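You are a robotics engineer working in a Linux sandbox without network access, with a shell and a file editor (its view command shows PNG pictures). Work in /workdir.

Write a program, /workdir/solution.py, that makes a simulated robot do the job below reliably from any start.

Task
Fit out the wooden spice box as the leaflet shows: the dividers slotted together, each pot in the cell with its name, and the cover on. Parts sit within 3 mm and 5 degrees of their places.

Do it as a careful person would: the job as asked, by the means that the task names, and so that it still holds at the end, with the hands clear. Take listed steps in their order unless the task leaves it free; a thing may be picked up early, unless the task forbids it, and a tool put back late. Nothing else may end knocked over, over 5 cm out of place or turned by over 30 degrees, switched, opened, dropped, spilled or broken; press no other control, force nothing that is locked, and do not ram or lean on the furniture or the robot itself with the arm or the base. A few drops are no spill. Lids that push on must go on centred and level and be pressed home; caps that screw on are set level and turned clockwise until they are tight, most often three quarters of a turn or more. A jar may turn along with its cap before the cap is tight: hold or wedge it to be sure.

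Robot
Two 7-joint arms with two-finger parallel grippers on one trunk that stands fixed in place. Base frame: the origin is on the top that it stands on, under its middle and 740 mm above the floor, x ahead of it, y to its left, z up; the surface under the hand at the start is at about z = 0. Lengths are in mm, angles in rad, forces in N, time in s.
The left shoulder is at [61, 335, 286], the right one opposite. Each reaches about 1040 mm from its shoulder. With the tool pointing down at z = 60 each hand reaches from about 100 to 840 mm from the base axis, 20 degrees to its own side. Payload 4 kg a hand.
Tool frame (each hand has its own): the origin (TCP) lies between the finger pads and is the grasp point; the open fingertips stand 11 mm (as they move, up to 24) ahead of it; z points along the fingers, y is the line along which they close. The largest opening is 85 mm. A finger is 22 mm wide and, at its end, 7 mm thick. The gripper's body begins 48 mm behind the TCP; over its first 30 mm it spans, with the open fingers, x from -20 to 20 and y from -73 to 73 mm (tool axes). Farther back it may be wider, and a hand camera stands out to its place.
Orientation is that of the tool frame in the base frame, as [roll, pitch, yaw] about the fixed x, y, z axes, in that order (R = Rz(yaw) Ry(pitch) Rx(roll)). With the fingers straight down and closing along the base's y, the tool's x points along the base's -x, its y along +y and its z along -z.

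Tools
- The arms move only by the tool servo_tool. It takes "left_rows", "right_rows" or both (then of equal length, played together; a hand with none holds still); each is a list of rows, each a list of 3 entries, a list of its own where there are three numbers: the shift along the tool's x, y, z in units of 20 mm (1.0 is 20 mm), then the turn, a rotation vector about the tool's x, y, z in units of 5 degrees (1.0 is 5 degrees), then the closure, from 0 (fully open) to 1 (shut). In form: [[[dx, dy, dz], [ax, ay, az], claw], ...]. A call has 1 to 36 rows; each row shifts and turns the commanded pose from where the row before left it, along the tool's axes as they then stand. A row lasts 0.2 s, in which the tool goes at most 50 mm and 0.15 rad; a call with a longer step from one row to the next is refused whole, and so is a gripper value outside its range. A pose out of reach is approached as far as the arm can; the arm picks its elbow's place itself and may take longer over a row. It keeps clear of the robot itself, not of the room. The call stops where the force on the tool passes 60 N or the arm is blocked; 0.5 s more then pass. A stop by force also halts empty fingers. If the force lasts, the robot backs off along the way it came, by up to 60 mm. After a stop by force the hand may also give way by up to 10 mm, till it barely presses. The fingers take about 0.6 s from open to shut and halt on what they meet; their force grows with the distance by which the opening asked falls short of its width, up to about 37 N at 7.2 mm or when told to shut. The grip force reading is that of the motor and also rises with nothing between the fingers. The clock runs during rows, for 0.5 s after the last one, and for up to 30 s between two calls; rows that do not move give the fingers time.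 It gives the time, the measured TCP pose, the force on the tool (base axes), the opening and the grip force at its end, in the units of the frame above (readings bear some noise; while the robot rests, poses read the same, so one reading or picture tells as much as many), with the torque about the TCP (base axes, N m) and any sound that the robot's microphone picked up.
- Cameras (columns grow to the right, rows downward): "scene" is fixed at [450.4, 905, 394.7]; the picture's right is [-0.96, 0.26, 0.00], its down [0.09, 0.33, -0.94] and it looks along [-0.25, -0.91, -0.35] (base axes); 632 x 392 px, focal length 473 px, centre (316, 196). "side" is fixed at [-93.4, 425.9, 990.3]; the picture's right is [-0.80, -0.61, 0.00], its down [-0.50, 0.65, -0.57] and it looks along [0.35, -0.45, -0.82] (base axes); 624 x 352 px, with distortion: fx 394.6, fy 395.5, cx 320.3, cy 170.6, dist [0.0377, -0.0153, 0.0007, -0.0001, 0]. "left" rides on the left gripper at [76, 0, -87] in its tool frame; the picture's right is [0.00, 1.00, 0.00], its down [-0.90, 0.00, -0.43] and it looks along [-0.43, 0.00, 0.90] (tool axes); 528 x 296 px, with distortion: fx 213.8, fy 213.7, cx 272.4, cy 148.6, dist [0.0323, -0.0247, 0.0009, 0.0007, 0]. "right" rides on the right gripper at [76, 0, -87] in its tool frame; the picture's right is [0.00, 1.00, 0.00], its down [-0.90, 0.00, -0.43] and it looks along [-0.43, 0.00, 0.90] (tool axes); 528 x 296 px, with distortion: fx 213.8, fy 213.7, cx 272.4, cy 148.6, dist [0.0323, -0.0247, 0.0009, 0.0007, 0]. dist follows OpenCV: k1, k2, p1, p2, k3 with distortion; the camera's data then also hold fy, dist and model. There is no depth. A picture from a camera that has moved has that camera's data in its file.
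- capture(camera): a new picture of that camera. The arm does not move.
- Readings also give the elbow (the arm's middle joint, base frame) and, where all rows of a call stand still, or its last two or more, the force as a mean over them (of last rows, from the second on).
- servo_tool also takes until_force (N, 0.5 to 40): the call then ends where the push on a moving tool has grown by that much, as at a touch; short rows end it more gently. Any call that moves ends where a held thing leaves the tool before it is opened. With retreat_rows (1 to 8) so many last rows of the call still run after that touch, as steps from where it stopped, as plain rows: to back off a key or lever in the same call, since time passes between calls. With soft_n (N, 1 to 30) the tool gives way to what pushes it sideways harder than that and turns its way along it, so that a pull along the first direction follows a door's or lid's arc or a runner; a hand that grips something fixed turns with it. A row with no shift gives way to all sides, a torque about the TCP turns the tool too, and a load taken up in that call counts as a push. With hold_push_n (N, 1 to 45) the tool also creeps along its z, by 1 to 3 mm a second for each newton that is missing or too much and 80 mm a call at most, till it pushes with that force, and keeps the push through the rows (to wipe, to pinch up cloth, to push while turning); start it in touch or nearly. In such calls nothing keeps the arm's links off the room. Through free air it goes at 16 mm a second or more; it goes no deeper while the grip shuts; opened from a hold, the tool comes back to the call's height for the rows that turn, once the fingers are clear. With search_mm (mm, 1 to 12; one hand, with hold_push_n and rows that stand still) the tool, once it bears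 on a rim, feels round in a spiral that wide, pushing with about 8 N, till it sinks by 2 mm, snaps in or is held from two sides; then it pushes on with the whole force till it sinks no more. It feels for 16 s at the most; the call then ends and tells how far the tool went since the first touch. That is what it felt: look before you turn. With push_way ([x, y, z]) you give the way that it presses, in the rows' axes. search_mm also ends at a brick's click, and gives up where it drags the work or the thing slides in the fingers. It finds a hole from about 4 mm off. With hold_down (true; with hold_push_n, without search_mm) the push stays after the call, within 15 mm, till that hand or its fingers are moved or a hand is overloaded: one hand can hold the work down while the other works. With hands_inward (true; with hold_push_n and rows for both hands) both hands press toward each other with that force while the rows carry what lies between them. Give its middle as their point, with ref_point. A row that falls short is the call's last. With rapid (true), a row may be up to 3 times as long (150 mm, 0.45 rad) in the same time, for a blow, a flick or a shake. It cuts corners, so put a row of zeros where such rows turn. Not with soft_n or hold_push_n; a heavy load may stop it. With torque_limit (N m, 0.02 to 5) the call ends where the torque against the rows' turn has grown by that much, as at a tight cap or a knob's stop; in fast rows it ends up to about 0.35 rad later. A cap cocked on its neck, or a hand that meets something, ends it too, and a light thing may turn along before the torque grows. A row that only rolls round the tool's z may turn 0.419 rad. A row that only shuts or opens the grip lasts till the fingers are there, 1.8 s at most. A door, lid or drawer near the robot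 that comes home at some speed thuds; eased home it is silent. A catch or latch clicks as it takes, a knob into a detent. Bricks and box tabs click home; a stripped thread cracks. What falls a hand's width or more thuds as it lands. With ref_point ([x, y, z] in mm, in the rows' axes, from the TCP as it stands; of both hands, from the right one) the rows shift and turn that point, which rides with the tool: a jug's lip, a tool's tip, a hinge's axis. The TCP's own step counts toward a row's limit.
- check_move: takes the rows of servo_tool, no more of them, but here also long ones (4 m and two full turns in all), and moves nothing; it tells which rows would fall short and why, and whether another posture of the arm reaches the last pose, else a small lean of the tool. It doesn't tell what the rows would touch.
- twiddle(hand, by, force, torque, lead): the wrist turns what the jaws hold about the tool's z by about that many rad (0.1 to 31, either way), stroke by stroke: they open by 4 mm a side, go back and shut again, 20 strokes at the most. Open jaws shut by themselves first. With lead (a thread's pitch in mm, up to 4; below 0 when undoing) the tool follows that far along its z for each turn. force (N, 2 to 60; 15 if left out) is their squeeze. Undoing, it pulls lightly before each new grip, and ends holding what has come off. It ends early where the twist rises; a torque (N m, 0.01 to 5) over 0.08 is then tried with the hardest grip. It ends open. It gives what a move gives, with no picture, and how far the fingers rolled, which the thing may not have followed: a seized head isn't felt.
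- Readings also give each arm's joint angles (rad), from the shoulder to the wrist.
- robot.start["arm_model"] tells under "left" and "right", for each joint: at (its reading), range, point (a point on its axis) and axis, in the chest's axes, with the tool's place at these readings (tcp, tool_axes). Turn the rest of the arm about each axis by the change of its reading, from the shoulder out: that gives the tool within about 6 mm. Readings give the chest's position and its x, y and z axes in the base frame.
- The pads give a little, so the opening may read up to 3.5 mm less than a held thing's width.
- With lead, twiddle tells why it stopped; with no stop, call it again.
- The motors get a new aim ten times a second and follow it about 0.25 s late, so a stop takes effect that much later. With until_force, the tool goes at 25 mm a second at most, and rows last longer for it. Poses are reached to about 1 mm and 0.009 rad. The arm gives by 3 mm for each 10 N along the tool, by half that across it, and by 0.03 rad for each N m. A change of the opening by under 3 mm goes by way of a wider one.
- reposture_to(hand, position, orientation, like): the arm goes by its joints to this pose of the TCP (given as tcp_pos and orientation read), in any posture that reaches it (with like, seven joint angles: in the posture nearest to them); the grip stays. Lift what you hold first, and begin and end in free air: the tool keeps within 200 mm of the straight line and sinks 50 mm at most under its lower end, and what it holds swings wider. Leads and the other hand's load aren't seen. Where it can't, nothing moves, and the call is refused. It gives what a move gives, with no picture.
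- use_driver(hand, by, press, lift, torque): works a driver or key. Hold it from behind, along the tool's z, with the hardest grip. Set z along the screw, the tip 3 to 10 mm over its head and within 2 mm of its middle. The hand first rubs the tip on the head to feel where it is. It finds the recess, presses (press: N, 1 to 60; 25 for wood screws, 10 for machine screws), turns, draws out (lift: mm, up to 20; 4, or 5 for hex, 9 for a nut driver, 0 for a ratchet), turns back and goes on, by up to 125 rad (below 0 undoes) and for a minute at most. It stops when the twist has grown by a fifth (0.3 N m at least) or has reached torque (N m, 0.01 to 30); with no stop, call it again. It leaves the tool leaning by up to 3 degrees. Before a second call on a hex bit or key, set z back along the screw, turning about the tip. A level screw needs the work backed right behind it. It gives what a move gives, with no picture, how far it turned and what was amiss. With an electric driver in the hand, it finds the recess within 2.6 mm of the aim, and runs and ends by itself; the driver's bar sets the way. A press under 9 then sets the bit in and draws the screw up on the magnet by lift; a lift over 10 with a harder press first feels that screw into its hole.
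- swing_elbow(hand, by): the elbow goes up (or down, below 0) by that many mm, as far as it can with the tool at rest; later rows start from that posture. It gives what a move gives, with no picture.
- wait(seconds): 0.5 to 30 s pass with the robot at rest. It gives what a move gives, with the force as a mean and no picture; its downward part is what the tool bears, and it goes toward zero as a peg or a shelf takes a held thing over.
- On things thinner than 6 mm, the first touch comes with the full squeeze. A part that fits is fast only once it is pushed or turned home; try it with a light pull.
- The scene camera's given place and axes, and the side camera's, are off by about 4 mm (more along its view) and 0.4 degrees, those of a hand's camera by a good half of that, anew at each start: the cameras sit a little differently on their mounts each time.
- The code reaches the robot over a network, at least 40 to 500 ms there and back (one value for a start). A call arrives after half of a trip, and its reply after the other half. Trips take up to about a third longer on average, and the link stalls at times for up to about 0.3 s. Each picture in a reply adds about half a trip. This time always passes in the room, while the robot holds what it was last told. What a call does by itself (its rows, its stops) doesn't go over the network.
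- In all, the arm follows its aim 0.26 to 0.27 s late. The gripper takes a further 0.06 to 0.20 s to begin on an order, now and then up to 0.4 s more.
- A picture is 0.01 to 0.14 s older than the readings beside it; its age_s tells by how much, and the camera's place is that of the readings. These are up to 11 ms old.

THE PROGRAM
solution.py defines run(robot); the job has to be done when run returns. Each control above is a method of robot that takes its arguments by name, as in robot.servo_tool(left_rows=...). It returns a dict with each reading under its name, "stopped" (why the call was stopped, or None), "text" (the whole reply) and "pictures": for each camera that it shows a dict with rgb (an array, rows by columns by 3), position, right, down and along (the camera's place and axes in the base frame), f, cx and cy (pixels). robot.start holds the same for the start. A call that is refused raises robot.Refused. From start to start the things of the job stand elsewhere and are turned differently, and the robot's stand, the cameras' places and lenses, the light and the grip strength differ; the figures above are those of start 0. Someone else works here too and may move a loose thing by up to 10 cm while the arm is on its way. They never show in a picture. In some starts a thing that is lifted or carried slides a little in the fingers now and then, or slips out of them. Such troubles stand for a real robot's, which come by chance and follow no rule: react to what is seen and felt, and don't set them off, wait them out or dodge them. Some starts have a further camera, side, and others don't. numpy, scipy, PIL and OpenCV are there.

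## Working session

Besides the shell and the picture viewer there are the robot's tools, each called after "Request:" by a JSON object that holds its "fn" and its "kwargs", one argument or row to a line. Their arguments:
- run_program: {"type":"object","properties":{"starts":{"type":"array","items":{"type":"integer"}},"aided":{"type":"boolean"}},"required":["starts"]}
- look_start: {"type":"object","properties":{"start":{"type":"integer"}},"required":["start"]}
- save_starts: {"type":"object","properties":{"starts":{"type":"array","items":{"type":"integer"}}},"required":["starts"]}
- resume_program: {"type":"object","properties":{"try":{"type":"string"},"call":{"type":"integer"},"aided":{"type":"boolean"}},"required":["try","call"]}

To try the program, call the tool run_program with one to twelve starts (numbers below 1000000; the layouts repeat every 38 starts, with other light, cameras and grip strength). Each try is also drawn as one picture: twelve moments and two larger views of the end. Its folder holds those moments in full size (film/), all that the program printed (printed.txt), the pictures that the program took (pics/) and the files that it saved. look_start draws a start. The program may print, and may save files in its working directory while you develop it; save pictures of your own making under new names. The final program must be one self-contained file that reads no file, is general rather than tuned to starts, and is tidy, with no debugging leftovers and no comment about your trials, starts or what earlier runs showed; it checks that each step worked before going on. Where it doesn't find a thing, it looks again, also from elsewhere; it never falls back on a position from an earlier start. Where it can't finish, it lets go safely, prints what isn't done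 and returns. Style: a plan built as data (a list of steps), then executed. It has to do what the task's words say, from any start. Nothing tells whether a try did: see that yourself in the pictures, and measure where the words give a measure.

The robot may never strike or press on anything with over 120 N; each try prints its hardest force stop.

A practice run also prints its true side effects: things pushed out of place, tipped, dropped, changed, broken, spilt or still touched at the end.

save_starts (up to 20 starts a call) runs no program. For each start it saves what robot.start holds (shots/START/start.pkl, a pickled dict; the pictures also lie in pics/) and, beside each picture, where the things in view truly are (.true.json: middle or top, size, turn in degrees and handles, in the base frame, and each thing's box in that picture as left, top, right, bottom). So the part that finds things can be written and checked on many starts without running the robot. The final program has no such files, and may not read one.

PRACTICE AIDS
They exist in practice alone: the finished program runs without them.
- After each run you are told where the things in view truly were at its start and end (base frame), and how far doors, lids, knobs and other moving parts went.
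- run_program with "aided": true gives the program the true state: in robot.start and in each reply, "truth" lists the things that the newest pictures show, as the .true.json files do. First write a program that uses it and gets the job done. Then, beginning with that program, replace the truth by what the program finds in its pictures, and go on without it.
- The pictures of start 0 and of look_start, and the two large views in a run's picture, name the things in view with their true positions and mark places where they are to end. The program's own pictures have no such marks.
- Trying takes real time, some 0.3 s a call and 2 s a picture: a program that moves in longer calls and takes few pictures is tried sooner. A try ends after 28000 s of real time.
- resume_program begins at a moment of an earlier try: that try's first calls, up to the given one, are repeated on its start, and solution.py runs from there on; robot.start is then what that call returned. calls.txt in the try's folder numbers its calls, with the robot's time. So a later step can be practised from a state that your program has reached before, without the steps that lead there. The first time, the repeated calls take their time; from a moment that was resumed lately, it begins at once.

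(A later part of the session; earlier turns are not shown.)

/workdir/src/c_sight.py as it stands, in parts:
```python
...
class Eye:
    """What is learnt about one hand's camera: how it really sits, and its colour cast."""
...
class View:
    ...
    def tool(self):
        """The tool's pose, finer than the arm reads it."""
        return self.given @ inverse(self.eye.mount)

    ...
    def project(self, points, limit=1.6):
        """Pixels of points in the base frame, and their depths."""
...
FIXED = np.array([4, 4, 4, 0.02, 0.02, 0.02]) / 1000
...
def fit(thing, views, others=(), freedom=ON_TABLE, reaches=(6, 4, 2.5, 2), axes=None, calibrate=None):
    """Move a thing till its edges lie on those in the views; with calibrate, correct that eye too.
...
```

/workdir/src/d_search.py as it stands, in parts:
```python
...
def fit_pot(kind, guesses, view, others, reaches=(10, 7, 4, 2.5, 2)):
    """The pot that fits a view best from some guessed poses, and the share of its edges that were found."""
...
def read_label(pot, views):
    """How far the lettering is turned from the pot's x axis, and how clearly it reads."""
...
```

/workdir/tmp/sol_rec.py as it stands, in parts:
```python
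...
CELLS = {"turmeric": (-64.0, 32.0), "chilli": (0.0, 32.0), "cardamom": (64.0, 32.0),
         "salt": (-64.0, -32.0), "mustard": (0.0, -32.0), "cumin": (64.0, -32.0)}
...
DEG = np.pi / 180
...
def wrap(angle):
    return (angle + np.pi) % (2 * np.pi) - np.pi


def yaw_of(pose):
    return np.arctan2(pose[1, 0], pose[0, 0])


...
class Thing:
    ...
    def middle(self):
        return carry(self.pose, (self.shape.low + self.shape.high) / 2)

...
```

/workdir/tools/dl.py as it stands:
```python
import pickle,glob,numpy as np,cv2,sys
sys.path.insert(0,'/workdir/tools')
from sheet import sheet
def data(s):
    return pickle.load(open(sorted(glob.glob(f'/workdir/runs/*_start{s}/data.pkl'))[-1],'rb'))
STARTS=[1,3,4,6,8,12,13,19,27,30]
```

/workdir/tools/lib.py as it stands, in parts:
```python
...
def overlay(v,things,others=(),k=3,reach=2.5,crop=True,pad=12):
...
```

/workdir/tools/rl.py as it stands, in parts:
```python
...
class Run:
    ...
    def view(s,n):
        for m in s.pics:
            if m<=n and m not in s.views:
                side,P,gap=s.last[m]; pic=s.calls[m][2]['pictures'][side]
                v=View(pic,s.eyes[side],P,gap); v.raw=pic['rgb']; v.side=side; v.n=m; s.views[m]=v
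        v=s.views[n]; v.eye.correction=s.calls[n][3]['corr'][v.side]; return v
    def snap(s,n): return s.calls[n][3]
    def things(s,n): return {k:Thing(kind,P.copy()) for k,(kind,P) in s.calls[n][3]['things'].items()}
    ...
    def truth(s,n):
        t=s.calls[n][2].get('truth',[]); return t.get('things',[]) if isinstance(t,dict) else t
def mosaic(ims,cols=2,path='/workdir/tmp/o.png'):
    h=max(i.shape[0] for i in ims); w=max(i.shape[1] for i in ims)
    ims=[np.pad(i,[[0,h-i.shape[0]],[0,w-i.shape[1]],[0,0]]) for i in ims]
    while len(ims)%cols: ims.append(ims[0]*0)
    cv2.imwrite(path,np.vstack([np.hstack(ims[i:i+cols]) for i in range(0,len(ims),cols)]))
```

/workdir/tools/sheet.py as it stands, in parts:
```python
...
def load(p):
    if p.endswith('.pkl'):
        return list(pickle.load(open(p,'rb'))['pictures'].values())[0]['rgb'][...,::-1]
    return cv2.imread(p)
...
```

View /workdir/tmp/o.png

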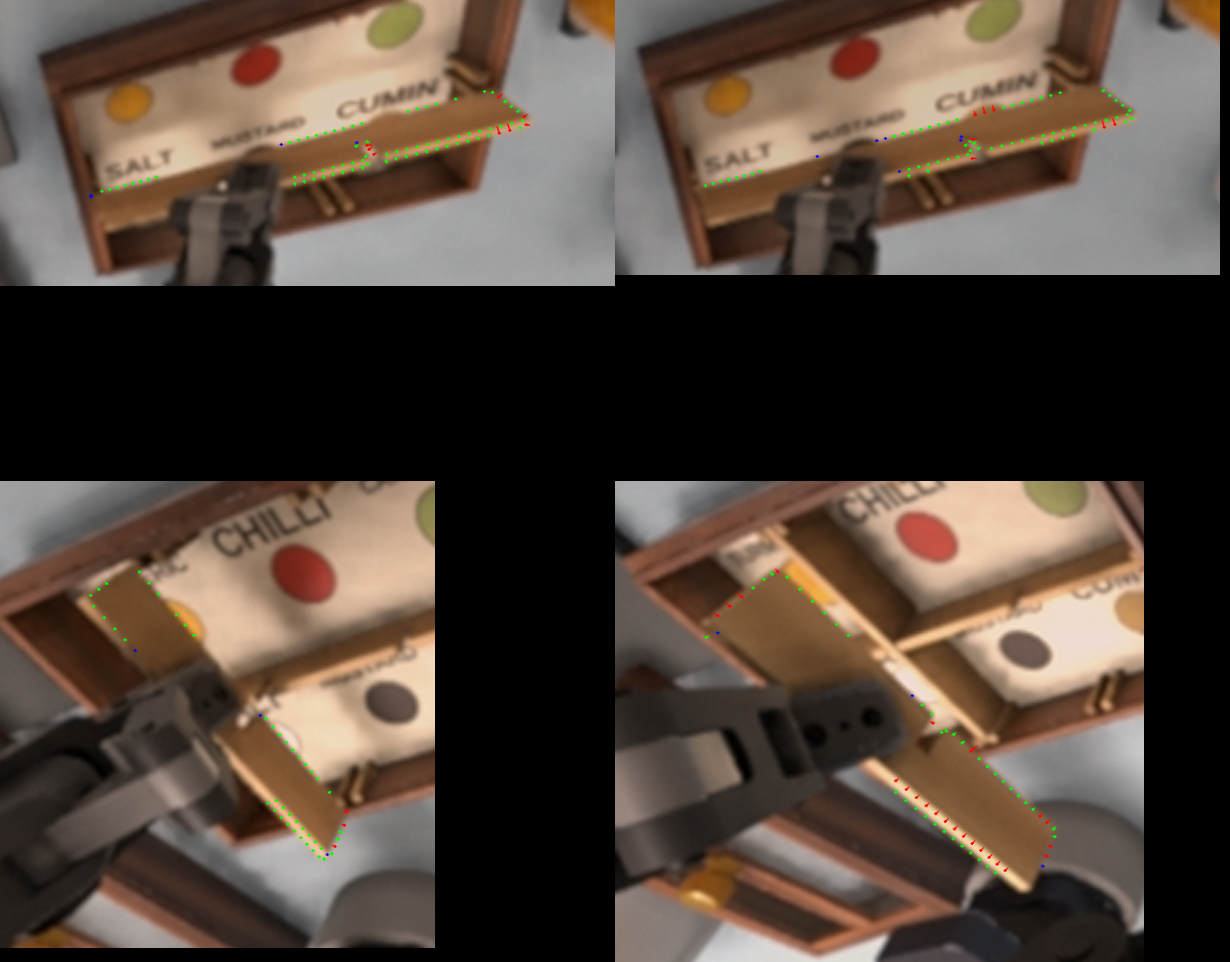

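Request:
{"fn": "run_program", "kwargs": {
  "starts": [3,9,32,8,12,20,30,33,37,14,34,1],
  "aided": true
}}

```text
start 3: the program ran to its end; ended at 619 s after 317 calls; force stops 0; side effects: none; picture: runs/019_start3/film.png
truly, at the start (base frame, mm): wooden spice box middle [300.0, -86.0, 19.0], turned 178.0 degrees; long divider middle [315.0, 350.0, 25.0], turned -90.0 degrees; short divider middle [267.0, 350.0, 25.0], turned -90.0 degrees; short divider middle [363.0, 350.0, 25.0], turned -90.0 degrees; turmeric pot middle [457.0, -423.0, 24.0], turned 59.0 degrees; chilli pot middle [172.0, -232.0, 24.0], turned 108.0 degrees; cardamom pot middle [286.0, -324.0, 36.0], turned 36.0 degrees; salt pot middle [242.0, -454.0, 36.0], turned -24.0 degrees; mustard pot middle [263.0, -580.0, 24.0], turned 133.0 degrees; cumin pot middle [359.0, -210.0, 24.0], turned -148.0 degrees; glazed cover middle [184.0, 121.0, 38.0], turned 11.0 degrees; spice box leaflet middle [533.0, -57.0, 133.0], turned -92.0 degrees; jar board middle [315.0, -400.0, 6.0], turned -90.0 degrees
truly, at the end (base frame, mm): wooden spice box middle [300.0, -86.0, 19.0], turned 178.0 degrees; long divider middle [300.0, -86.0, 21.0], turned -3.0 degrees; short divider middle [268.0, -85.0, 21.0], turned 88.0 degrees; short divider middle [332.0, -88.0, 21.0], turned -92.0 degrees; turmeric pot middle [363.0, -121.0, 32.0], turned 178.0 degrees; chilli pot middle [300.0, -118.0, 32.0], turned 179.0 degrees; cardamom pot middle [235.0, -116.0, 32.0], turned 177.0 degrees; salt pot middle [365.0, -57.0, 32.0], turned 180.0 degrees; mustard pot middle [302.0, -55.0, 32.0], turned 178.0 degrees; cumin pot middle [237.0, -52.0, 32.0], turned 178.0 degrees;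 glazed cover middle [299.0, -86.0, 61.0], turned -2.0 degrees; jar board middle [315.0, -400.0, 6.0], turned -90.0 degrees
long divider: the long divider is not between the fingers
the long divider is not between the fingers
The long divider is in its place.
The left divider is in its place.
The right divider is in its place.
The turmeric is in its place.
The chilli is in its place.
The cardamom is in its place.
The salt is in its place.
The mustard is in its place.
The cumin is in its place.
The cover is in its place.
clock 619 calls 317 cpu 94

start 9: the program ran to its end; ended at 663 s after 315 calls; force stops 0; side effects: none; picture: runs/019_start9/film.png
truly, at the start (base frame, mm): wooden spice box middle [296.0, -119.0, 19.0], turned -180.0 degrees; long divider middle [370.0, 360.0, 25.0], turned -94.0 degrees; short divider middle [323.0, 364.0, 25.0], turned -94.0 degrees; short divider middle [418.0, 357.0, 25.0], turned -94.0 degrees; turmeric pot middle [325.0, -241.0, 36.0], turned -1.0 degrees; chilli pot middle [501.0, -409.0, 24.0], turned -89.0 degrees; cardamom pot middle [512.0, -332.0, 24.0], turned -41.0 degrees; salt pot middle [412.0, -286.0, 36.0], turned 174.0 degrees; mustard pot middle [329.0, -517.0, 24.0], turned 62.0 degrees; cumin pot middle [212.0, -370.0, 24.0], turned 156.0 degrees; glazed cover middle [298.0, 149.0, 42.0], turned -89.0 degrees; spice box leaflet middle [583.0, -46.0, 133.0], turned -92.0 degrees; jar board middle [365.0, -350.0, 6.0], turned -90.0 degrees; divider board middle [361.0, 241.0, 11.0], turned -94.0 degrees
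truly, at the end (base frame, mm): wooden spice box middle [296.0, -119.0, 19.0], turned -180.0 degrees; long divider middle [296.0, -119.0, 21.0], turned 0.0 degrees; short divider middle [264.0, -119.0, 21.0], turned 90.0 degrees; short divider middle [328.0, -119.0, 21.0], turned 90.0 degrees; turmeric pot middle [359.0, -151.0, 32.0], turned -180.0 degrees; chilli pot middle [296.0, -151.0, 32.0], turned 180.0 degrees; cardamom pot middle [231.0, -151.0, 32.0], turned -180.0 degrees; salt pot middle [359.0, -88.0, 32.0], turned 178.0 degrees; mustard pot middle [295.0, -87.0, 32.0], turned 180.0 degrees; cumin pot middle [232.0, -87.0, 32.0], turned -179.0 degrees; glazed cover middle [296.0, -120.0, 61.0], turned 0.0 degrees
The long divider is in its place.
left divider: the left divider is not where it was
The left divider is in its place.
The right divider is in its place.
The turmeric is in its place.
The chilli is in its place.
The cardamom is in its place.
The salt is in its place.
The mustard is in its place.
The cumin is in its place.
The cover is in its place.
clock 662 calls 315 cpu 105

start 32: the program ran to its end; ended at 505 s after 287 calls; force stops 0; side effects: none; picture: runs/019_start32/film.png
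truly, at the start (base frame, mm): wooden spice box middle [235.0, -129.0, 19.0], turned -87.0 degrees; long divider middle [289.0, 352.0, 25.0], turned -87.0 degrees; short divider middle [241.0, 350.0, 25.0], turned -87.0 degrees; short divider middle [337.0, 355.0, 25.0], turned -87.0 degrees; turmeric pot middle [322.0, -566.0, 24.0], turned -149.0 degrees; chilli pot middle [322.0, -410.0, 36.0], turned 46.0 degrees; cardamom pot middle [451.0, -359.0, 24.0], turned 125.0 degrees; salt pot middle [370.0, -176.0, 24.0], turned -120.0 degrees; mustard pot middle [197.0, -540.0, 24.0], turned 156.0 degrees; cumin pot middle [158.0, -287.0, 24.0], turned 162.0 degrees; glazed cover middle [186.0, 110.0, 39.0], turned -1.0 degrees; spice box leaflet middle [541.0, -33.0, 133.0], turned -89.0 degrees; jar board middle [315.0, -400.0, 6.0], turned -90.0 degrees
truly, at the end (base frame, mm): wooden spice box middle [236.0, -129.0, 19.0], turned -87.0 degrees; long divider middle [236.0, -129.0, 21.0], turned 93.0 degrees; short divider middle [238.0, -161.0, 21.0], turned 3.0 degrees; short divider middle [234.0, -97.0, 21.0], turned 2.0 degrees; turmeric pot middle [265.0, -65.0, 32.0], turned -87.0 degrees; chilli pot middle [268.0, -128.0, 32.0], turned -87.0 degrees; cardamom pot middle [271.0, -192.0, 32.0], turned -89.0 degrees; salt pot middle [201.0, -67.0, 32.0], turned -89.0 degrees; mustard pot middle [204.0, -130.0, 32.0], turned -86.0 degrees; cumin pot middle [208.0, -194.0, 32.0], turned -86.0 degrees; glazed cover middle [235.0, -130.0, 61.0], turned -87.0 degrees; jar board middle [315.0, -400.0, 6.0], turned -90.0 degrees
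The long divider is in its place.
The left divider is in its place.
The right divider is in its place.
The turmeric is in its place.
The chilli is in its place.
The cardamom is in its place.
The salt is in its place.
The mustard is in its place.
The cumin is in its place.
The cover is in its place.
clock 505 calls 287 cpu 87

start 8: the program ran to its end; ended at 587 s after 334 calls; force stops 0; side effects: none; picture: runs/019_start8/film.png
truly, at the start (base frame, mm): wooden spice box middle [399.0, -279.0, 19.0], turned -45.0 degrees; long divider middle [122.0, 114.0, 25.0], turned -47.0 degrees; short divider middle [87.0, 81.0, 25.0], turned -47.0 degrees; short divider middle [157.0, 147.0, 25.0], turned -47.0 degrees; turmeric pot middle [524.0, -244.0, 24.0], turned 127.0 degrees; chilli pot middle [706.0, -488.0, 36.0], turned -144.0 degrees; cardamom pot middle [722.0, -295.0, 24.0], turned 62.0 degrees; salt pot middle [448.0, -463.0, 24.0], turned -60.0 degrees; mustard pot middle [696.0, -632.0, 24.0], turned -155.0 degrees; cumin pot middle [678.0, -385.0, 36.0], turned -25.0 degrees; glazed cover middle [251.0, -76.0, 42.0], turned 147.0 degrees; spice box leaflet middle [546.0, 1.0, 133.0], turned -43.0 degrees; divider board middle [204.0, 27.0, 11.0], turned -47.0 degrees
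truly, at the end (base frame, mm): wooden spice box middle [400.0, -279.0, 19.0], turned -45.0 degrees; long divider middle [400.0, -278.0, 21.0], turned 135.0 degrees; short divider middle [423.0, -301.0, 21.0], turned -134.0 degrees; short divider middle [377.0, -255.0, 21.0], turned 45.0 degrees; turmeric pot middle [376.0, -210.0, 32.0], turned -45.0 degrees; chilli pot middle [424.0, -255.0, 32.0], turned -44.0 degrees; cardamom pot middle [468.0, -301.0, 32.0], turned -44.0 degrees; salt pot middle [332.0, -257.0, 32.0], turned -43.0 degrees; mustard pot middle [377.0, -301.0, 32.0], turned -44.0 degrees; cumin pot middle [423.0, -347.0, 32.0], turned -44.0 degrees; glazed cover middle [400.0, -278.0, 61.0], turned 135.0 degrees
The long divider is in its place.
The left divider is in its place.
The right divider is in its place.
The turmeric is in its place.
chilli: the chilli has moved
The chilli is in its place.
The cardamom is in its place.
The salt is in its place.
The mustard is in its place.
The cumin is in its place.
The cover is in its place.
clock 587 calls 334 cpu 116

start 12: the program ran to its end; ended at 885 s after 459 calls; force stops 0; side effects: none; picture: runs/019_start12/film.png
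truly, at the start (base frame, mm): wooden spice box middle [328.0, -131.0, 19.0], turned 75.0 degrees; long divider middle [415.0, 350.0, 25.0], turned -90.0 degrees; short divider middle [367.0, 350.0, 25.0], turned -90.0 degrees; short divider middle [463.0, 350.0, 25.0], turned -90.0 degrees; turmeric pot middle [294.0, -341.0, 24.0], turned -110.0 degrees; chilli pot middle [501.0, -560.0, 24.0], turned 112.0 degrees; cardamom pot middle [476.0, -97.0, 24.0], turned -29.0 degrees; salt pot middle [521.0, -356.0, 30.0], turned 118.0 degrees; mustard pot middle [556.0, -469.0, 25.0], turned -93.0 degrees; cumin pot middle [365.0, -578.0, 24.0], turned -58.0 degrees; glazed cover middle [315.0, 124.0, 40.0], turned -173.0 degrees; jar board middle [415.0, -400.0, 6.0], turned -90.0 degrees; spice box leaflet middle [636.0, -41.0, 133.0], turned -89.0 degrees; divider board middle [415.0, 230.0, 11.0], turned -90.0 degrees
truly, at the end (base frame, mm): wooden spice box middle [328.0, -131.0, 19.0], turned 75.0 degrees; long divider middle [328.0, -131.0, 21.0], turned 76.0 degrees; short divider middle [336.0, -99.0, 21.0], turned -14.0 degrees; short divider middle [321.0, -162.0, 21.0], turned 166.0 degrees; turmeric pot middle [280.0, -184.0, 32.0], turned 75.0 degrees; chilli pot middle [297.0, -122.0, 32.0], turned 74.0 degrees; cardamom pot middle [313.0, -61.0, 32.0], turned 75.0 degrees; salt pot middle [342.0, -201.0, 32.0], turned 77.0 degrees; mustard pot middle [359.0, -138.0, 32.0], turned 76.0 degrees; cumin pot middle [375.0, -74.0, 32.0], turned 72.0 degrees; glazed cover middle [315.0, 124.0, 40.0], turned -173.0 degrees; jar board middle [415.0, -400.0, 6.0], turned -90.0 degrees
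The long divider is in its place.
The left divider is in its place.
The right divider is in its place.
The turmeric is in its place.
The chilli is in its place.
cardamom: the right arm was stopped: stopped in row 8 (right hand): the held thing left the tool; the commanded pose is now the measured one
the cardamom is not between the fingers
The cardamom is in its place.
The salt is in its place.
The mustard is in its place.
cumin: the cumin is not between the fingers
the cumin is not between the fingers
cumin: the cumin is not where it was
the box is not in sight
the box is not in sight
cumin: not all things were found
the box is not in sight
the box is not in sight
cumin: not all things were found
the box is not in sight
the box is not in sight
cumin: not all things were found
the box is not in sight
the box is not in sight
cumin: not all things were found
the box is not in sight
the box is not in sight
cumin: not all things were found
the box is not in sight
the box is not in sight
cumin: not all things were found
Not done: cumin, cover
clock 884 calls 459 cpu 175

start 20: the program ran to its end; ended at 709 s after 371 calls; force stops 0; side effects: none; picture: runs/019_start20/film.png
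truly, at the start (base frame, mm): wooden spice box middle [358.0, -337.0, 19.0], turned -106.0 degrees; long divider middle [117.0, 107.0, 25.0], turned -46.0 degrees; short divider middle [83.0, 73.0, 25.0], turned -46.0 degrees; short divider middle [152.0, 140.0, 25.0], turned -46.0 degrees; turmeric pot middle [556.0, -255.0, 24.0], turned -111.0 degrees; chilli pot middle [738.0, -572.0, 24.0], turned -174.0 degrees; cardamom pot middle [440.0, -139.0, 24.0], turned 142.0 degrees; salt pot middle [518.0, -190.0, 24.0], turned 139.0 degrees; mustard pot middle [656.0, -627.0, 24.0], turned -76.0 degrees; cumin pot middle [727.0, -471.0, 36.0], turned 129.0 degrees; glazed cover middle [279.0, -61.0, 42.0], turned -46.0 degrees; spice box leaflet middle [548.0, 3.0, 133.0], turned -43.0 degrees; jar board middle [644.0, -454.0, 6.0], turned -59.0 degrees; divider board middle [201.0, 20.0, 11.0], turned -46.0 degrees
truly, at the end (base frame, mm): wooden spice box middle [359.0, -336.0, 19.0], turned -106.0 degrees; long divider middle [359.0, -335.0, 21.0], turned 74.0 degrees; short divider middle [350.0, -366.0, 21.0], turned 164.0 degrees; short divider middle [368.0, -305.0, 21.0], turned 164.0 degrees; turmeric pot middle [406.0, -283.0, 32.0], turned -106.0 degrees; chilli pot middle [389.0, -343.0, 32.0], turned -106.0 degrees; cardamom pot middle [370.0, -406.0, 32.0], turned -112.0 degrees; salt pot middle [518.0, -190.0, 24.0], turned 139.0 degrees; mustard pot middle [656.0, -627.0, 24.0], turned -76.0 degrees; cumin pot middle [727.0, -471.0, 36.0], turned 129.0 degrees; glazed cover middle [279.0, -61.0, 42.0], turned -46.0 degrees
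The long divider is in its place.
The left divider is in its place.
The right divider is in its place.
The turmeric is in its place.
The chilli is in its place.
cardamom: the cardamom is not where it was
the box is not in sight
the box is not in sight
cardamom: not all things were found
the box is not in sight
a pot is not in sight
cardamom: not all things were found
the box is not in sight
the box is not in sight
cardamom: not all things were found
the box is not in sight
the box is not in sight
cardamom: not all things were found
the box is not in sight
a pot is not in sight
cardamom: not all things were found
the box is not in sight
a pot is not in sight
cardamom: not all things were found
Not done: cardamom, salt, mustard, cumin, cover
clock 709 calls 371 cpu 131

start 30: the program ran to its end; ended at 709 s after 318 calls; force stops 0; side effects: none; picture: runs/019_start30/film.png
truly, at the start (base frame, mm): wooden spice box middle [491.0, -221.0, 19.0], turned 140.0 degrees; long divider middle [117.0, 117.0, 25.0], turned -45.0 degrees; short divider middle [83.0, 83.0, 25.0], turned -45.0 degrees; short divider middle [151.0, 151.0, 25.0], turned -45.0 degrees; turmeric pot middle [755.0, -443.0, 36.0], turned -26.0 degrees; chilli pot middle [713.0, -569.0, 30.0], turned -145.0 degrees; cardamom pot middle [552.0, -500.0, 24.0], turned -60.0 degrees; salt pot middle [423.0, -331.0, 24.0], turned -157.0 degrees; mustard pot middle [647.0, -486.0, 36.0], turned -45.0 degrees; cumin pot middle [313.0, -233.0, 24.0], turned -37.0 degrees; glazed cover middle [207.0, -100.0, 41.0], turned 57.0 degrees; spice box leaflet middle [580.0, -34.0, 133.0], turned -45.0 degrees; jar board middle [644.0, -426.0, 6.0], turned -44.0 degrees
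truly, at the end (base frame, mm): wooden spice box middle [491.0, -220.0, 19.0], turned 140.0 degrees; long divider middle [491.0, -220.0, 21.0], turned -40.0 degrees; short divider middle [516.0, -240.0, 21.0], turned -130.0 degrees; short divider middle [467.0, -200.0, 21.0], turned 50.0 degrees; turmeric pot middle [520.0, -286.0, 32.0], turned 140.0 degrees; chilli pot middle [471.0, -245.0, 32.0], turned 140.0 degrees; cardamom pot middle [421.0, -203.0, 32.0], turned 140.0 degrees; salt pot middle [560.0, -236.0, 32.0], turned 141.0 degrees; mustard pot middle [512.0, -195.0, 32.0], turned 140.0 degrees; cumin pot middle [463.0, -154.0, 32.0], turned 141.0 degrees; glazed cover middle [492.0, -219.0, 61.0], turned -40.0 degrees
The long divider is in its place.
The left divider is in its place.
The right divider is in its place.
The turmeric is in its place.
The chilli is in its place.
The cardamom is in its place.
The salt is in its place.
The mustard is in its place.
The cumin is in its place.
The cover is in its place.
clock 708 calls 318 cpu 104

start 33: the program ran to its end; ended at 492 s after 303 calls; force stops 0; side effects: none; picture: runs/019_start33/film.png
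truly, at the start (base frame, mm): wooden spice box middle [394.0, -287.0, 19.0], turned -58.0 degrees; long divider middle [123.0, 121.0, 25.0], turned -43.0 degrees; short divider middle [91.0, 86.0, 25.0], turned -43.0 degrees; short divider middle [156.0, 156.0, 25.0], turned -43.0 degrees; turmeric pot middle [695.0, -541.0, 36.0], turned 128.0 degrees; chilli pot middle [517.0, -487.0, 24.0], turned -139.0 degrees; cardamom pot middle [579.0, -274.0, 30.0], turned 28.0 degrees; salt pot middle [587.0, -557.0, 24.0], turned 100.0 degrees; mustard pot middle [831.0, -451.0, 24.0], turned -3.0 degrees; cumin pot middle [718.0, -380.0, 36.0], turned 157.0 degrees; glazed cover middle [265.0, -52.0, 42.0], turned 140.0 degrees; spice box leaflet middle [565.0, -17.0, 133.0], turned -47.0 degrees; divider board middle [211.0, 39.0, 11.0], turned -43.0 degrees
truly, at the end (base frame, mm): wooden spice box middle [395.0, -287.0, 19.0], turned -58.0 degrees; long divider middle [395.0, -288.0, 21.0], turned -58.0 degrees; short divider middle [378.0, -260.0, 21.0], turned -148.0 degrees; short divider middle [411.0, -314.0, 21.0], turned 32.0 degrees; turmeric pot middle [389.0, -217.0, 32.0], turned -58.0 degrees; chilli pot middle [421.0, -271.0, 32.0], turned -57.0 degrees; cardamom pot middle [455.0, -325.0, 32.0], turned -58.0 degrees; salt pot middle [335.0, -250.0, 32.0], turned -58.0 degrees; mustard pot middle [368.0, -304.0, 32.0], turned -58.0 degrees; cumin pot middle [401.0, -358.0, 32.0], turned -59.0 degrees; glazed cover middle [394.0, -287.0, 61.0], turned 122.0 degrees
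The long divider is in its place.
The left divider is in its place.
The right divider is in its place.
The turmeric is in its place.
The chilli is in its place.
cardamom: the cardamom has moved
The cardamom is in its place.
The salt is in its place.
The mustard is in its place.
The cumin is in its place.
The cover is in its place.
clock 492 calls 303 cpu 84

start 37: the program ran to its end; ended at 592 s after 314 calls; force stops 0; side effects: none; picture: runs/019_start37/film.png
truly, at the start (base frame, mm): wooden spice box middle [433.0, -274.0, 19.0], turned 133.0 degrees; long divider middle [116.0, 119.0, 25.0], turned -43.0 degrees; short divider middle [83.0, 84.0, 25.0], turned -43.0 degrees; short divider middle [149.0, 154.0, 25.0], turned -43.0 degrees; turmeric pot middle [680.0, -286.0, 28.0], turned 141.0 degrees; chilli pot middle [795.0, -376.0, 24.0], turned -97.0 degrees; cardamom pot middle [696.0, -537.0, 36.0], turned 12.0 degrees; salt pot middle [624.0, -488.0, 36.0], turned 125.0 degrees; mustard pot middle [601.0, -325.0, 36.0], turned 31.0 degrees; cumin pot middle [497.0, -438.0, 24.0], turned 35.0 degrees; glazed cover middle [262.0, -61.0, 42.0], turned 138.0 degrees; spice box leaflet middle [582.0, -15.0, 133.0], turned -45.0 degrees; jar board middle [647.0, -414.0, 6.0], turned -45.0 degrees
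truly, at the end (base frame, mm): wooden spice box middle [433.0, -274.0, 19.0], turned 133.0 degrees; long divider middle [433.0, -274.0, 21.0], turned 133.0 degrees; short divider middle [410.0, -251.0, 21.0], turned -137.0 degrees; short divider middle [454.0, -297.0, 21.0], turned 43.0 degrees; turmeric pot middle [454.0, -343.0, 32.0], turned 133.0 degrees; chilli pot middle [410.0, -296.0, 32.0], turned 133.0 degrees; cardamom pot middle [366.0, -248.0, 32.0], turned 133.0 degrees; salt pot middle [499.0, -298.0, 32.0], turned 132.0 degrees; mustard pot middle [456.0, -252.0, 32.0], turned 134.0 degrees; cumin pot middle [413.0, -204.0, 32.0], turned 132.0 degrees; glazed cover middle [434.0, -274.0, 61.0], turned 133.0 degrees
The long divider is in its place.
The left divider is in its place.
The right divider is in its place.
The turmeric is in its place.
The chilli is in its place.
The cardamom is in its place.
salt: the salt has moved
The salt is in its place.
The mustard is in its place.
The cumin is in its place.
The cover is in its place.
clock 592 calls 314 cpu 107

start 14: the program ran to its end; ended at 630 s after 337 calls; force stops 0; side effects: none; picture: runs/019_start14/film.png
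truly, at the start (base frame, mm): wooden spice box middle [312.0, -123.0, 19.0], turned -172.0 degrees; long divider middle [378.0, 398.0, 25.0], turned -92.0 degrees; short divider middle [330.0, 400.0, 25.0], turned -92.0 degrees; short divider middle [426.0, 397.0, 25.0], turned -92.0 degrees; turmeric pot middle [386.0, -397.0, 36.0], turned -154.0 degrees; chilli pot middle [482.0, -393.0, 24.0], turned 178.0 degrees; cardamom pot middle [293.0, -469.0, 36.0], turned 131.0 degrees; salt pot middle [250.0, -338.0, 24.0], turned -1.0 degrees; mustard pot middle [427.0, -498.0, 30.0], turned 129.0 degrees; cumin pot middle [204.0, 9.0, 24.0], turned -167.0 degrees; glazed cover middle [223.0, 166.0, 37.0], turned 7.0 degrees; spice box leaflet middle [587.0, -45.0, 133.0], turned -90.0 degrees; jar board middle [365.0, -350.0, 6.0], turned -90.0 degrees; divider board middle [375.0, 278.0, 11.0], turned -92.0 degrees
truly, at the end (base frame, mm): wooden spice box middle [312.0, -123.0, 19.0], turned -172.0 degrees; long divider middle [312.0, -123.0, 21.0], turned -172.0 degrees; short divider middle [281.0, -127.0, 21.0], turned 98.0 degrees; short divider middle [343.0, -118.0, 21.0], turned 98.0 degrees; turmeric pot middle [380.0, -145.0, 32.0], turned -172.0 degrees; chilli pot middle [316.0, -155.0, 32.0], turned -173.0 degrees; cardamom pot middle [254.0, -165.0, 32.0], turned -173.0 degrees; salt pot middle [371.0, -82.0, 32.0], turned -172.0 degrees; mustard pot middle [307.0, -91.0, 32.0], turned -172.0 degrees; cumin pot middle [243.0, -100.0, 32.0], turned -173.0 degrees; glazed cover middle [312.0, -123.0, 61.0], turned 8.0 degrees
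The long divider is in its place.
The left divider is in its place.
right divider: the left arm was stopped: stopped in row 3 (left hand): the held thing left the tool; the commanded pose is now the measured one
the right divider is not between the fingers
right divider: the right divider has moved
The right divider is in its place.
The turmeric is in its place.
The chilli is in its place.
cardamom: the cardamom is not between the fingers
the cardamom is not between the fingers
The cardamom is in its place.
The salt is in its place.
mustard: the mustard has moved
The mustard is in its place.
The cumin is in its place.
The cover is in its place.
clock 630 calls 337 cpu 103

start 34: the program ran to its end; ended at 633 s after 290 calls; force stops 0; side effects: none; picture: runs/019_start34/film.png
truly, at the start (base frame, mm): wooden spice box middle [280.0, -128.0, 19.0], turned 39.0 degrees; long divider middle [428.0, 353.0, 25.0], turned -88.0 degrees; short divider middle [380.0, 351.0, 25.0], turned -88.0 degrees; short divider middle [476.0, 355.0, 25.0], turned -88.0 degrees; turmeric pot middle [473.0, -262.0, 32.0], turned -137.0 degrees; chilli pot middle [446.0, -198.0, 24.0], turned -89.0 degrees; cardamom pot middle [345.0, -422.0, 36.0], turned -173.0 degrees; salt pot middle [350.0, -498.0, 36.0], turned 150.0 degrees; mustard pot middle [543.0, -496.0, 24.0], turned -133.0 degrees; cumin pot middle [288.0, -334.0, 24.0], turned 29.0 degrees; glazed cover middle [275.0, 103.0, 36.0], turned 178.0 degrees; jar board middle [415.0, -400.0, 6.0], turned -90.0 degrees; spice box leaflet middle [642.0, -79.0, 133.0], turned -89.0 degrees; divider board middle [432.0, 233.0, 11.0], turned -88.0 degrees
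truly, at the end (base frame, mm): wooden spice box middle [280.0, -128.0, 19.0], turned 38.0 degrees; long divider middle [280.0, -128.0, 21.0], turned 38.0 degrees; short divider middle [305.0, -108.0, 21.0], turned -52.0 degrees; short divider middle [254.0, -148.0, 21.0], turned -51.0 degrees; turmeric pot middle [210.0, -142.0, 32.0], turned 39.0 degrees; chilli pot middle [259.0, -102.0, 32.0], turned 38.0 degrees; cardamom pot middle [311.0, -63.0, 32.0], turned 38.0 degrees; salt pot middle [250.0, -193.0, 32.0], turned 39.0 degrees; mustard pot middle [300.0, -152.0, 32.0], turned 39.0 degrees; cumin pot middle [350.0, -113.0, 32.0], turned 36.0 degrees; glazed cover middle [280.0, -127.0, 61.0], turned -142.0 degrees; jar board middle [415.0, -400.0, 6.0], turned -90.0 degrees
The long divider is in its place.
The left divider is in its place.
The right divider is in its place.
The turmeric is in its place.
The chilli is in its place.
The cardamom is in its place.
The salt is in its place.
The mustard is in its place.
The cumin is in its place.
The cover is in its place.
clock 633 calls 290 cpu 98

start 1: the program ran to its end; ended at 643 s after 304 calls; force stops 0; side effects: none; picture: runs/019_start1/film.png
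truly, at the start (base frame, mm): wooden spice box middle [307.0, -130.0, 19.0], turned -142.0 degrees; long divider middle [415.0, 350.0, 25.0], turned -90.0 degrees; short divider middle [367.0, 350.0, 25.0], turned -90.0 degrees; short divider middle [463.0, 350.0, 25.0], turned -90.0 degrees; turmeric pot middle [548.0, -483.0, 24.0], turned -106.0 degrees; chilli pot middle [255.0, -313.0, 24.0], turned 96.0 degrees; cardamom pot middle [268.0, -392.0, 24.0], turned 79.0 degrees; salt pot middle [364.0, -549.0, 30.0], turned -74.0 degrees; mustard pot middle [286.0, -521.0, 24.0], turned -165.0 degrees; cumin pot middle [479.0, -320.0, 36.0], turned -156.0 degrees; glazed cover middle [261.0, 149.0, 37.0], turned -32.0 degrees; spice box leaflet middle [651.0, -120.0, 133.0], turned -89.0 degrees; jar board middle [415.0, -400.0, 6.0], turned -90.0 degrees; divider board middle [415.0, 230.0, 11.0], turned -90.0 degrees
truly, at the end (base frame, mm): wooden spice box middle [308.0, -130.0, 19.0], turned -142.0 degrees; long divider middle [308.0, -130.0, 21.0], turned 38.0 degrees; short divider middle [283.0, -149.0, 21.0], turned -52.0 degrees; short divider middle [333.0, -110.0, 21.0], turned -52.0 degrees; turmeric pot middle [379.0, -116.0, 32.0], turned -142.0 degrees; chilli pot middle [328.0, -156.0, 32.0], turned -139.0 degrees; cardamom pot middle [277.0, -194.0, 32.0], turned -143.0 degrees; salt pot middle [339.0, -63.0, 32.0], turned -141.0 degrees; mustard pot middle [289.0, -104.0, 32.0], turned -142.0 degrees; cumin pot middle [239.0, -143.0, 32.0], turned -142.0 degrees; glazed cover middle [308.0, -131.0, 61.0], turned 38.0 degrees; jar board middle [415.0, -400.0, 6.0], turned -90.0 degrees
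The long divider is in its place.
The left divider is in its place.
The right divider is in its place.
The turmeric is in its place.
The chilli is in its place.
The cardamom is in its place.
The salt is in its place.
The mustard is in its place.
The cumin is in its place.
The cover is in its place.
clock 643 calls 304 cpu 103
```

```bash
cd /workdir; cp -r src hist/v5; cat > tools/ev.sh <<'E'
# ev.sh RUN PATTERN BEFORE AFTER : trace lines round the first matches
cd /workdir; grep -m${5:-1} -B$3 -A$4 "$2" runs/$1/trace.txt | sed -E 's/ J \[[^]]*\]//; s/  +/ /g; s/ F \[[^]]*\]//; s/\([0-9.]+s\)//; s/; the commanded.*//' | cut -c1-${W:-135}
E
for r in 3 12 14; do echo == $r; grep "held thi" runs/019_start$r/trace.txt | sed -E 's/ J \[[^]]*\]//; s/  +/ /g; s/ F \[[^]]*\]//' | cut -c1-100; done; echo; bash tools/ev.sh 019_start12 "locate Lost" 32 0; echo; bash tools/ev.sh 019_start20 "locate Lost" 26 0
```

```text
== 3
#47 115s put>pick_up>step r[5] [314.9 364.7 76.4] gap 0.0 STOP stopped in row 5 (right hand): the he
== 12
#213 378s go>travel>go r[20] [433.4 -86.4 143.1] gap 0.0 STOP stopped in row 8 (right hand): the hel
#318 565s carry_out>recover>step r[7] [373.2 -73.1 82.2] gap 0.1 STOP stopped in row 3 (right hand):
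== 14
#114 236s go>travel>go l[30] [330.7 416.1 91.8] gap 0.0 STOP stopped in row 3 (left hand): the held 
#202 382s put>pick_up>step r[5] [ 294. -467.8 97.9] gap 0.0 STOP stopped in row 5 (right hand): the 

 refine box 0.64 [ 328.3 -129.6 -0. 75.4 0. ] 
 refine box 0.62 [ 328.3 -129.6 -0. 75.4 0. ] 
 locate box [ 328.3 -129.6 -0. 75.4 0. ] 
 refine mustard 0.78 [ 359.3 -137. 8.5 75.6 0. ] 
 sits mustard True [ 0.7 0.2 0. -0. 0. 0.2] 
 plan cumin right tool [ 364.9 -576.8 54.2] lean 0 
#305 542s go>travel>go r[12] [ 363. -576.7 154.8] gap 58.3 
#306 542s PIC right carry_out>put>pick_up
 refine cumin 0.77 [ 365.2 -577.1 0. -58.5 0. ] 
 locate cumin [ 365.2 -577.1 0. -58.5 0. ] 
 plan cumin right tool [ 365.2 -577.1 54.2] lean 0 
#307 544s put>pick_up>slide r[5] [ 365.6 -578.1 82.5] gap 58.3 
#308 544s PIC right carry_out>put>pick_up
 refine cumin 0.87 [ 365.1 -577. 0. -58.5 0. ] 
#309 547s carry_out>put>pick_up r[9] [ 365.6 -577.2 54.7] gap 58.3 
#310 547s PIC right carry_out>put>pick_up
 refine cumin 0.74 [ 364.9 -576.8 0. -58.5 0. ] 
#311 550s put>pick_up>set_opening r[1] [ 365.8 -577.2 55.1] gap 49.1 
#312 551s put>pick_up>step r[5] [ 365.8 -576.2 85.2] gap 49.1 
#313 557s go>travel>go r[25] [374.2 -75.2 153.7] gap 49.1 
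#314 557s PIC right set_in>approach>glance
 refine box 0.66 [ 328.2 -129.4 -0. 75.5 0. ] 
 locate box [ 328.2 -129.4 -0. 75.5 0. ] 
 check_hold grip [ -0.6 -0.3 61.7 0.4 -0.4 -134.9] 
#315 560s set_in>approach>slide r[4] [375.8 -76. 126.7] gap 49.1 
#316 564s put>set_in>approach r[11] [375.3 -73. 80. ] gap 0.1 STOP stopped in row 11 (right hand): the force on the tool changed by as 
#317 564s carry_out>recover>step r[1] [375.3 -73. 80. ] gap 0.1 
#318 565s carry_out>recover>step r[7] [373.2 -73.1 82.2] gap 0.1 STOP stopped in row 3 (right hand): the held thing left the tool
 plan cumin right tool [ 364.9 -576.8 54.2] lean 0 
#319 570s go>travel>go r[20] [ 365.2 -575.5 154.6] gap 57.9 
#320 570s PIC right carry_out>put>pick_up
 refine cumin 0.00 [ 364.9 -576.8 0. -58.5 0. ] 
 ! locate Lost the cumin is not where it was

 refine box 0.85 [ 358. -335.1 -0. -105.7 0. ] 
 check_hold grip [ -0.9 0. 54.4 -0.1 -0.1 -180. ] 
#205 348s set_in>line_up>step r[2] [ 370.7 -407.3 68.9] gap 49.5 
#206 348s PIC right set_in>line_up>glance
 refine box 0.85 [ 357.8 -335. -0. -105.7 0. ] 
 check_hold grip [ -0.9 0. 54.4 -0.1 -0.1 -180. ] 
 line_up height 6.6 err [ 1. -0.7 6.6 -0.1 0.2 0.1] 
#207 350s set_in>lower>step r[3] [ 370.7 -407.3 68.9] gap 49.5 
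#208 352s set_in>lower>step r[12] [ 369.8 -407.1 63.5] gap 49.5 STOP stopped in row 9 (right hand): the force on the tool changed by as
 lower True 
#209 354s set_in>let_go>set_opening r[1] [ 369.8 -407.1 63.5] gap 58.7 
#210 355s put>set_in>let_go r[5] [ 368.9 -407.3 127.2] gap 58.7 
#211 355s PIC right carry_out>put>sits
 refine box 0.80 [ 357.9 -335.3 -0. -105.7 0. ] 
 locate box [ 357.9 -335.3 -0. -105.7 0. ] 
 refine cardamom 0.62 [ 369.4 -405.7 8.5 -105.6 0. ] 
#212 359s go>travel>go r[11] [ 384.6 -417.1 114.6] gap 58.7 
#213 359s PIC right sits>look_again>look_at
 refine box 0.89 [ 357.7 -335.1 -0. -105.8 0. ] 
 locate box [ 357.7 -335.1 -0. -105.8 0. ] 
 refine cardamom 0.49 [ 369.3 -405.5 8.5 -111.5 0. ] 
 sits cardamom False [ 0.5 -1.7 0. 0. 0. -5.8] 
 plan cardamom right tool [ 369.3 -405.5 62.7] lean 0 
#214 363s go>travel>go r[6] [ 368.4 -405.1 162.1] gap 58.6 
#215 363s PIC right carry_out>put>pick_up
 refine cardamom 0.31 [ 369.3 -405.5 8.5 -111.5 0. ] 
 ! locate Lost the cardamom is not where it was
```

```bash
cd /workdir; for r in 8 33 37 14; do grep -B7 "plan" runs/019_start$r/trace.txt | grep -B3 -E "refine (chilli|cardamom|salt|mustard|right divider) 0\.[012]" | sed -E 's/ J \[[^]]*\]//; s/  +/ /g; s/ F \[[^]]*\]//; s/\([0-9.]+s\)//' | grep -E "refine|PIC" | cut -c1-100 | sed "s/^/$r /"; done; bash tools/ev.sh 019_start9 "locate Lost" 5 8; bash tools/ev.sh 019_start20 "plan cardamom" 0 14
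```

```text
8 #168 304s PIC right carry_out>put>pick_up
8  refine chilli 0.00 [ 699.1 -485.8 0. -144. 0. ] 
8 #170 307s PIC right carry_out>put>pick_up
8  refine chilli 0.02 [ 699.1 -485.8 0. -144. 0. ] 
33 #177 304s PIC right carry_out>put>pick_up
33  refine cardamom 0.01 [ 583.7 -278.4 5.9 26.5 14.8] 
33 #179 306s PIC right carry_out>put>pick_up
33  refine cardamom 0.05 [ 583.7 -278.4 5.9 26.5 14.8] 
37 #226 430s PIC right carry_out>put>pick_up
37  refine salt 0.01 [ 616.3 -491.8 -0. 124.5 0. ] 
37 #228 433s PIC right carry_out>put>pick_up
37  refine salt 0.00 [ 616.3 -491.8 -0. 124.5 0. ] 
14  refine right divider 0.35 [325.7 397.6 37.6 84.4 0. ] 
14 #122 246s PIC left carry_out>put>pick_up
14  refine right divider 0.24 [327.5 398.8 37.6 85.9 0. ] 
14 #271 505s PIC right carry_out>put>pick_up
14  refine mustard 0.02 [ 431.2 -494.9 9.9 128.7 19.5] 
14 #273 509s PIC right carry_out>put>pick_up
14  refine mustard 0.01 [ 431.2 -494.9 9.9 128.7 19.5] 
 plan left divider left tool [356.9 393.6 45.2] lean 0 
#79 191s go>travel>go l[30] [357.8 394.3 144.3] gap 14.7 
#80 191s PIC left carry_out>put>pick_up
 refine left divider 0.16 [374.7 387.4 37.6 161.3 0. ] 
 refine left divider 0.14 [345.6 359.9 37.6 119.7 0. ] 
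 ! locate Lost the left divider is not where it was
#81 194s go>travel>go l[8] [332.7 460.1 228.3] gap 14.7 
#82 194s PIC left find>look_again>look_at
 refine left divider 0.20 [375.4 392.4 37.6 164.2 0. ] 
 refine left divider 0.28 [376.8 409.2 37.6 176.4 0. ] 
 ! locate Lost the left divider is not where it was
#83 202s go>travel>go l[29] [300.8 100.9 431. ] gap 14.7 
#84 202s PIC left run>carry_out>survey
#85 205s travel>go>straighten l[0] [300.8 101.1 431. ] gap 14.7 
 plan cardamom right tool [ 438.8 -137.9 54.2] lean 0 
#187 319s go>travel>go r[9] [ 438.6 -139.8 154.2] gap 57.5 
#188 319s PIC right carry_out>put>pick_up
 refine cardamom 0.87 [ 438.8 -138.9 0. 142.5 0. ] 
 locate cardamom [ 438.8 -138.9 0. 142.5 0. ] 
 plan cardamom right tool [ 438.8 -138.9 54.2] lean 0 
#189 322s put>pick_up>slide r[5] [ 438.6 -138.5 82.5] gap 57.5 
#190 322s PIC right carry_out>put>pick_up
 refine cardamom 0.90 [ 439.3 -138.3 0. 142.5 0. ] 
#191 325s carry_out>put>pick_up r[9] [ 439. -138. 54.6] gap 57.5 
#192 325s PIC right carry_out>put>pick_up
 refine cardamom 0.82 [ 439. -138.2 -0. 142.5 0. ] 
#193 327s put>pick_up>set_opening r[1] [ 439. -138.1 54.9] gap 50.0 
#194 329s put>pick_up>step r[5] [ 438.7 -137.8 85.2] gap 50.0 
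#195 336s go>travel>go r[34] [ 383.6 -354.6 150.4] gap 49.5 
```

```bash
cd /workdir/tools; python3 - <<'E'
from rl import *
ims=[]
for name,n,p in (('019_start8',168,'chilli'),('019_start8',170,'chilli'),('019_start37',226,'salt'),('019_start33',177,'cardamom'),('019_start14',271,'mustard'),('019_start20',215,'cardamom'),('019_start20',211,'cardamom'),('019_start20',188,'cardamom')):
    r=Run(name); v=r.view(n); th=r.things(n); t=th[p]
    c=v.project(t.middle[None])[0][0].astype(int); im=overlay(v,[t],[x for k,x in th.items() if k!=p],k=2,crop=False)
    im=np.pad(im,[[200,200],[200,200],[0,0]]); ims.append(im[c[1]*2+200-150:c[1]*2+200+150,c[0]*2+200-150:c[0]*2+200+150])
mosaic(ims,4)
E
```

```text
(no output)
```

View /workdir/tmp/o.png

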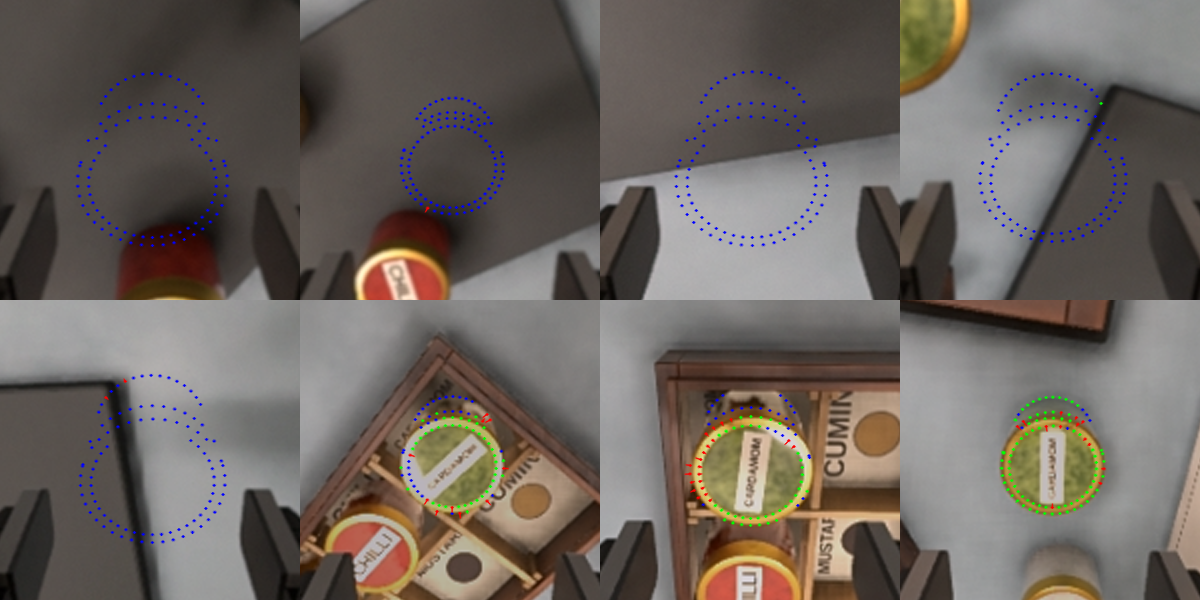

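```bash
cd /workdir/tools; cat > mk.py <<'E'
"""cache pot pictures with truth: tmp/pots.pkl"""
from rl import *
out=[]
for d in sorted(glob.glob('/workdir/runs/01[2-9]_start*/rec.pkl')+glob.glob('/workdir/runs/02*_start*/rec.pkl')):
    name=d.split('/')[-2]
    if name[:3] in('015',): continue
    r=Run(name); cur=None
    for n in r.pics:
        sn=r.snap(n); who=sn['who']; th=r.things(n)
        if sn['held']: cur=sn['held']
        tag='hand' if sn['held'] else 'sits' if 'sits' in who else 'pick' if who[-1]=='pick_up' else None
        if not tag: continue
        v=r.view(n)
        if tag=='pick':
            c=[k for k in CELLS if k not in sn['placed']][:1] if len(sn['placed'])>=3 else []
            if not c: continue
            cur=c[0]
        if cur not in CELLS: continue
        T=[t for t in r.truth(n) if t['name']==cur+' pot']
        if not T: continue
        if tag=='hand': th[cur].pose=v.tool@sn['grip']
        if np.linalg.norm(th[cur].middle-T[0]['centre'])>25 or T[0]['tilt']>30: continue
        w=copy.copy(v); w.eye=copy.copy(v.eye); w.eye.mounts=[v.eye.mount]; w.rgb=v.rgb.astype(np.float16); w.raw=None; w.images={}
        out.append(dict(run=name,n=n,tag=tag,name=cur,view=w.__dict__|{'eye':w.eye.__dict__},things={k:(t.kind,t.pose) for k,t in th.items()},truth=T[0]))
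    if len(out)>1100: break
pickle.dump(out,open('/workdir/tmp/pots.pkl','wb')); print(len(out))
E
cat > pl.py <<'E'
from lib import *
def cases():
    for c in pickle.load(open('/workdir/tmp/pots.pkl','rb')):
        v=View.__new__(View); v.__dict__=dict(c['view']); e=Eye(); e.__dict__=v.eye; v.eye=e; v.rgb=v.rgb.astype(np.float32); v.images={}
        th={k:Thing(*a) for k,a in c['things'].items()}
        yield c,v,th[c['name']],[t for k,t in th.items() if k!=c['name']]
E
cat > l1.py <<'E'
from pl import *
R=[]
for c,v,p,o in cases():
    if c['tag']!='hand':
        q,sh=fit_pot(p.kind,[p.pose],v,o,(6,4,2.5,2)); p.pose=q.pose
    else: sh=fit(copy.copy(p),[v],o,FIXED)
    a,cl=read_label(p,[v]); e=wrap(yaw_of(p.pose)+a-c['truth']['yaw']*DEG)/DEG
    R.append((c['tag'],c['run'],c['n'],c['name'],sh,cl,e,*(p.middle-c['truth']['centre'])))
pickle.dump(R,open('/workdir/tmp/l1.pkl','wb'))
for tag in('pick','hand','sits'):
    A=np.array([r[4:] for r in R if r[0]==tag]); print(tag,len(A),'share',np.percentile(A[:,0],[1,5,25,50]),'clear',np.percentile(A[:,1],[1,5,25,50]),'xy',np.percentile(np.hypot(A[:,3],A[:,4]),[50,90,99]))
    for lo,hi in((0,.3),(.3,.36),(.36,.42),(.42,.5),(.5,.6),(.6,1)):
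        m=(A[:,1]>=lo)&(A[:,1]<hi)
        if m.any(): print('   ',lo,m.sum(),np.percentile(np.abs(A[m,2]),[50,90,100]))
E
python3 mk.py && time python3 l1.py
```

```text
951
Still running in the background as job /tmp/bash_jobs.1000/89fe77445e4b (pid 6442).
```

```bash
cat /tmp/bash_jobs.1000/89fe77445e4b/stdout /tmp/bash_jobs.1000/89fe77445e4b/stderr; free -m | head -2; ls -la /workdir/tmp/pots.pkl
```

```text
951
pick 400 share [0.48 0.56 0.68 0.77] clear [0.35 0.44 0.58 0.68] xy [0.85 1.54 2.18]
    0 2 [16.25 26.45 29.  ]
    0.3 4 [1.47 6.2  8.  ]
    0.36 12 [0.65 2.48 2.6 ]
    0.42 27 [0.52 2.8  7.51]
    0.5 73 [  0.62   1.5  177.45]
    0.6 282 [0.5  1.   5.38]
hand 402 share [0.15 0.3  0.48 0.56] clear [0.25 0.36 0.53 0.62] xy [0.86 1.55 2.6 ]
    0 7 [ 99.05 166.18 170.62]
    0.3 13 [103.51 149.99 179.1 ]
    0.36 13 [  2.73 105.91 148.98]
    0.42 38 [  1.01 179.23 179.86]
    0.5 109 [  0.53   1.48 148.23]
    0.6 222 [0.41 1.06 1.36]
sits 149 share [0.37 0.49 0.62 0.69] clear [0.31 0.47 0.62 0.74] xy [0.91 1.43 2.39]
    0 2 [1.75 3.13 3.47]
    0.3 1 [139.59 139.59 139.59]
    0.36 2 [46.64 82.63 91.62]
    0.42 6 [1.04 1.47 1.51]
    0.5 17 [0.74 1.42 2.09]
    0.6 121 [0.44 1.05 3.1 ]

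real	11m5.606s
user	10m21.356s
sys	0m52.643s
               total        used        free      shared  buff/cache   available
Mem:            3987         360        3579          13         279        3627
-rw-r--r-- 1 agent agent 1043521778 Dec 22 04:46 /workdir/tmp/pots.pkl
```

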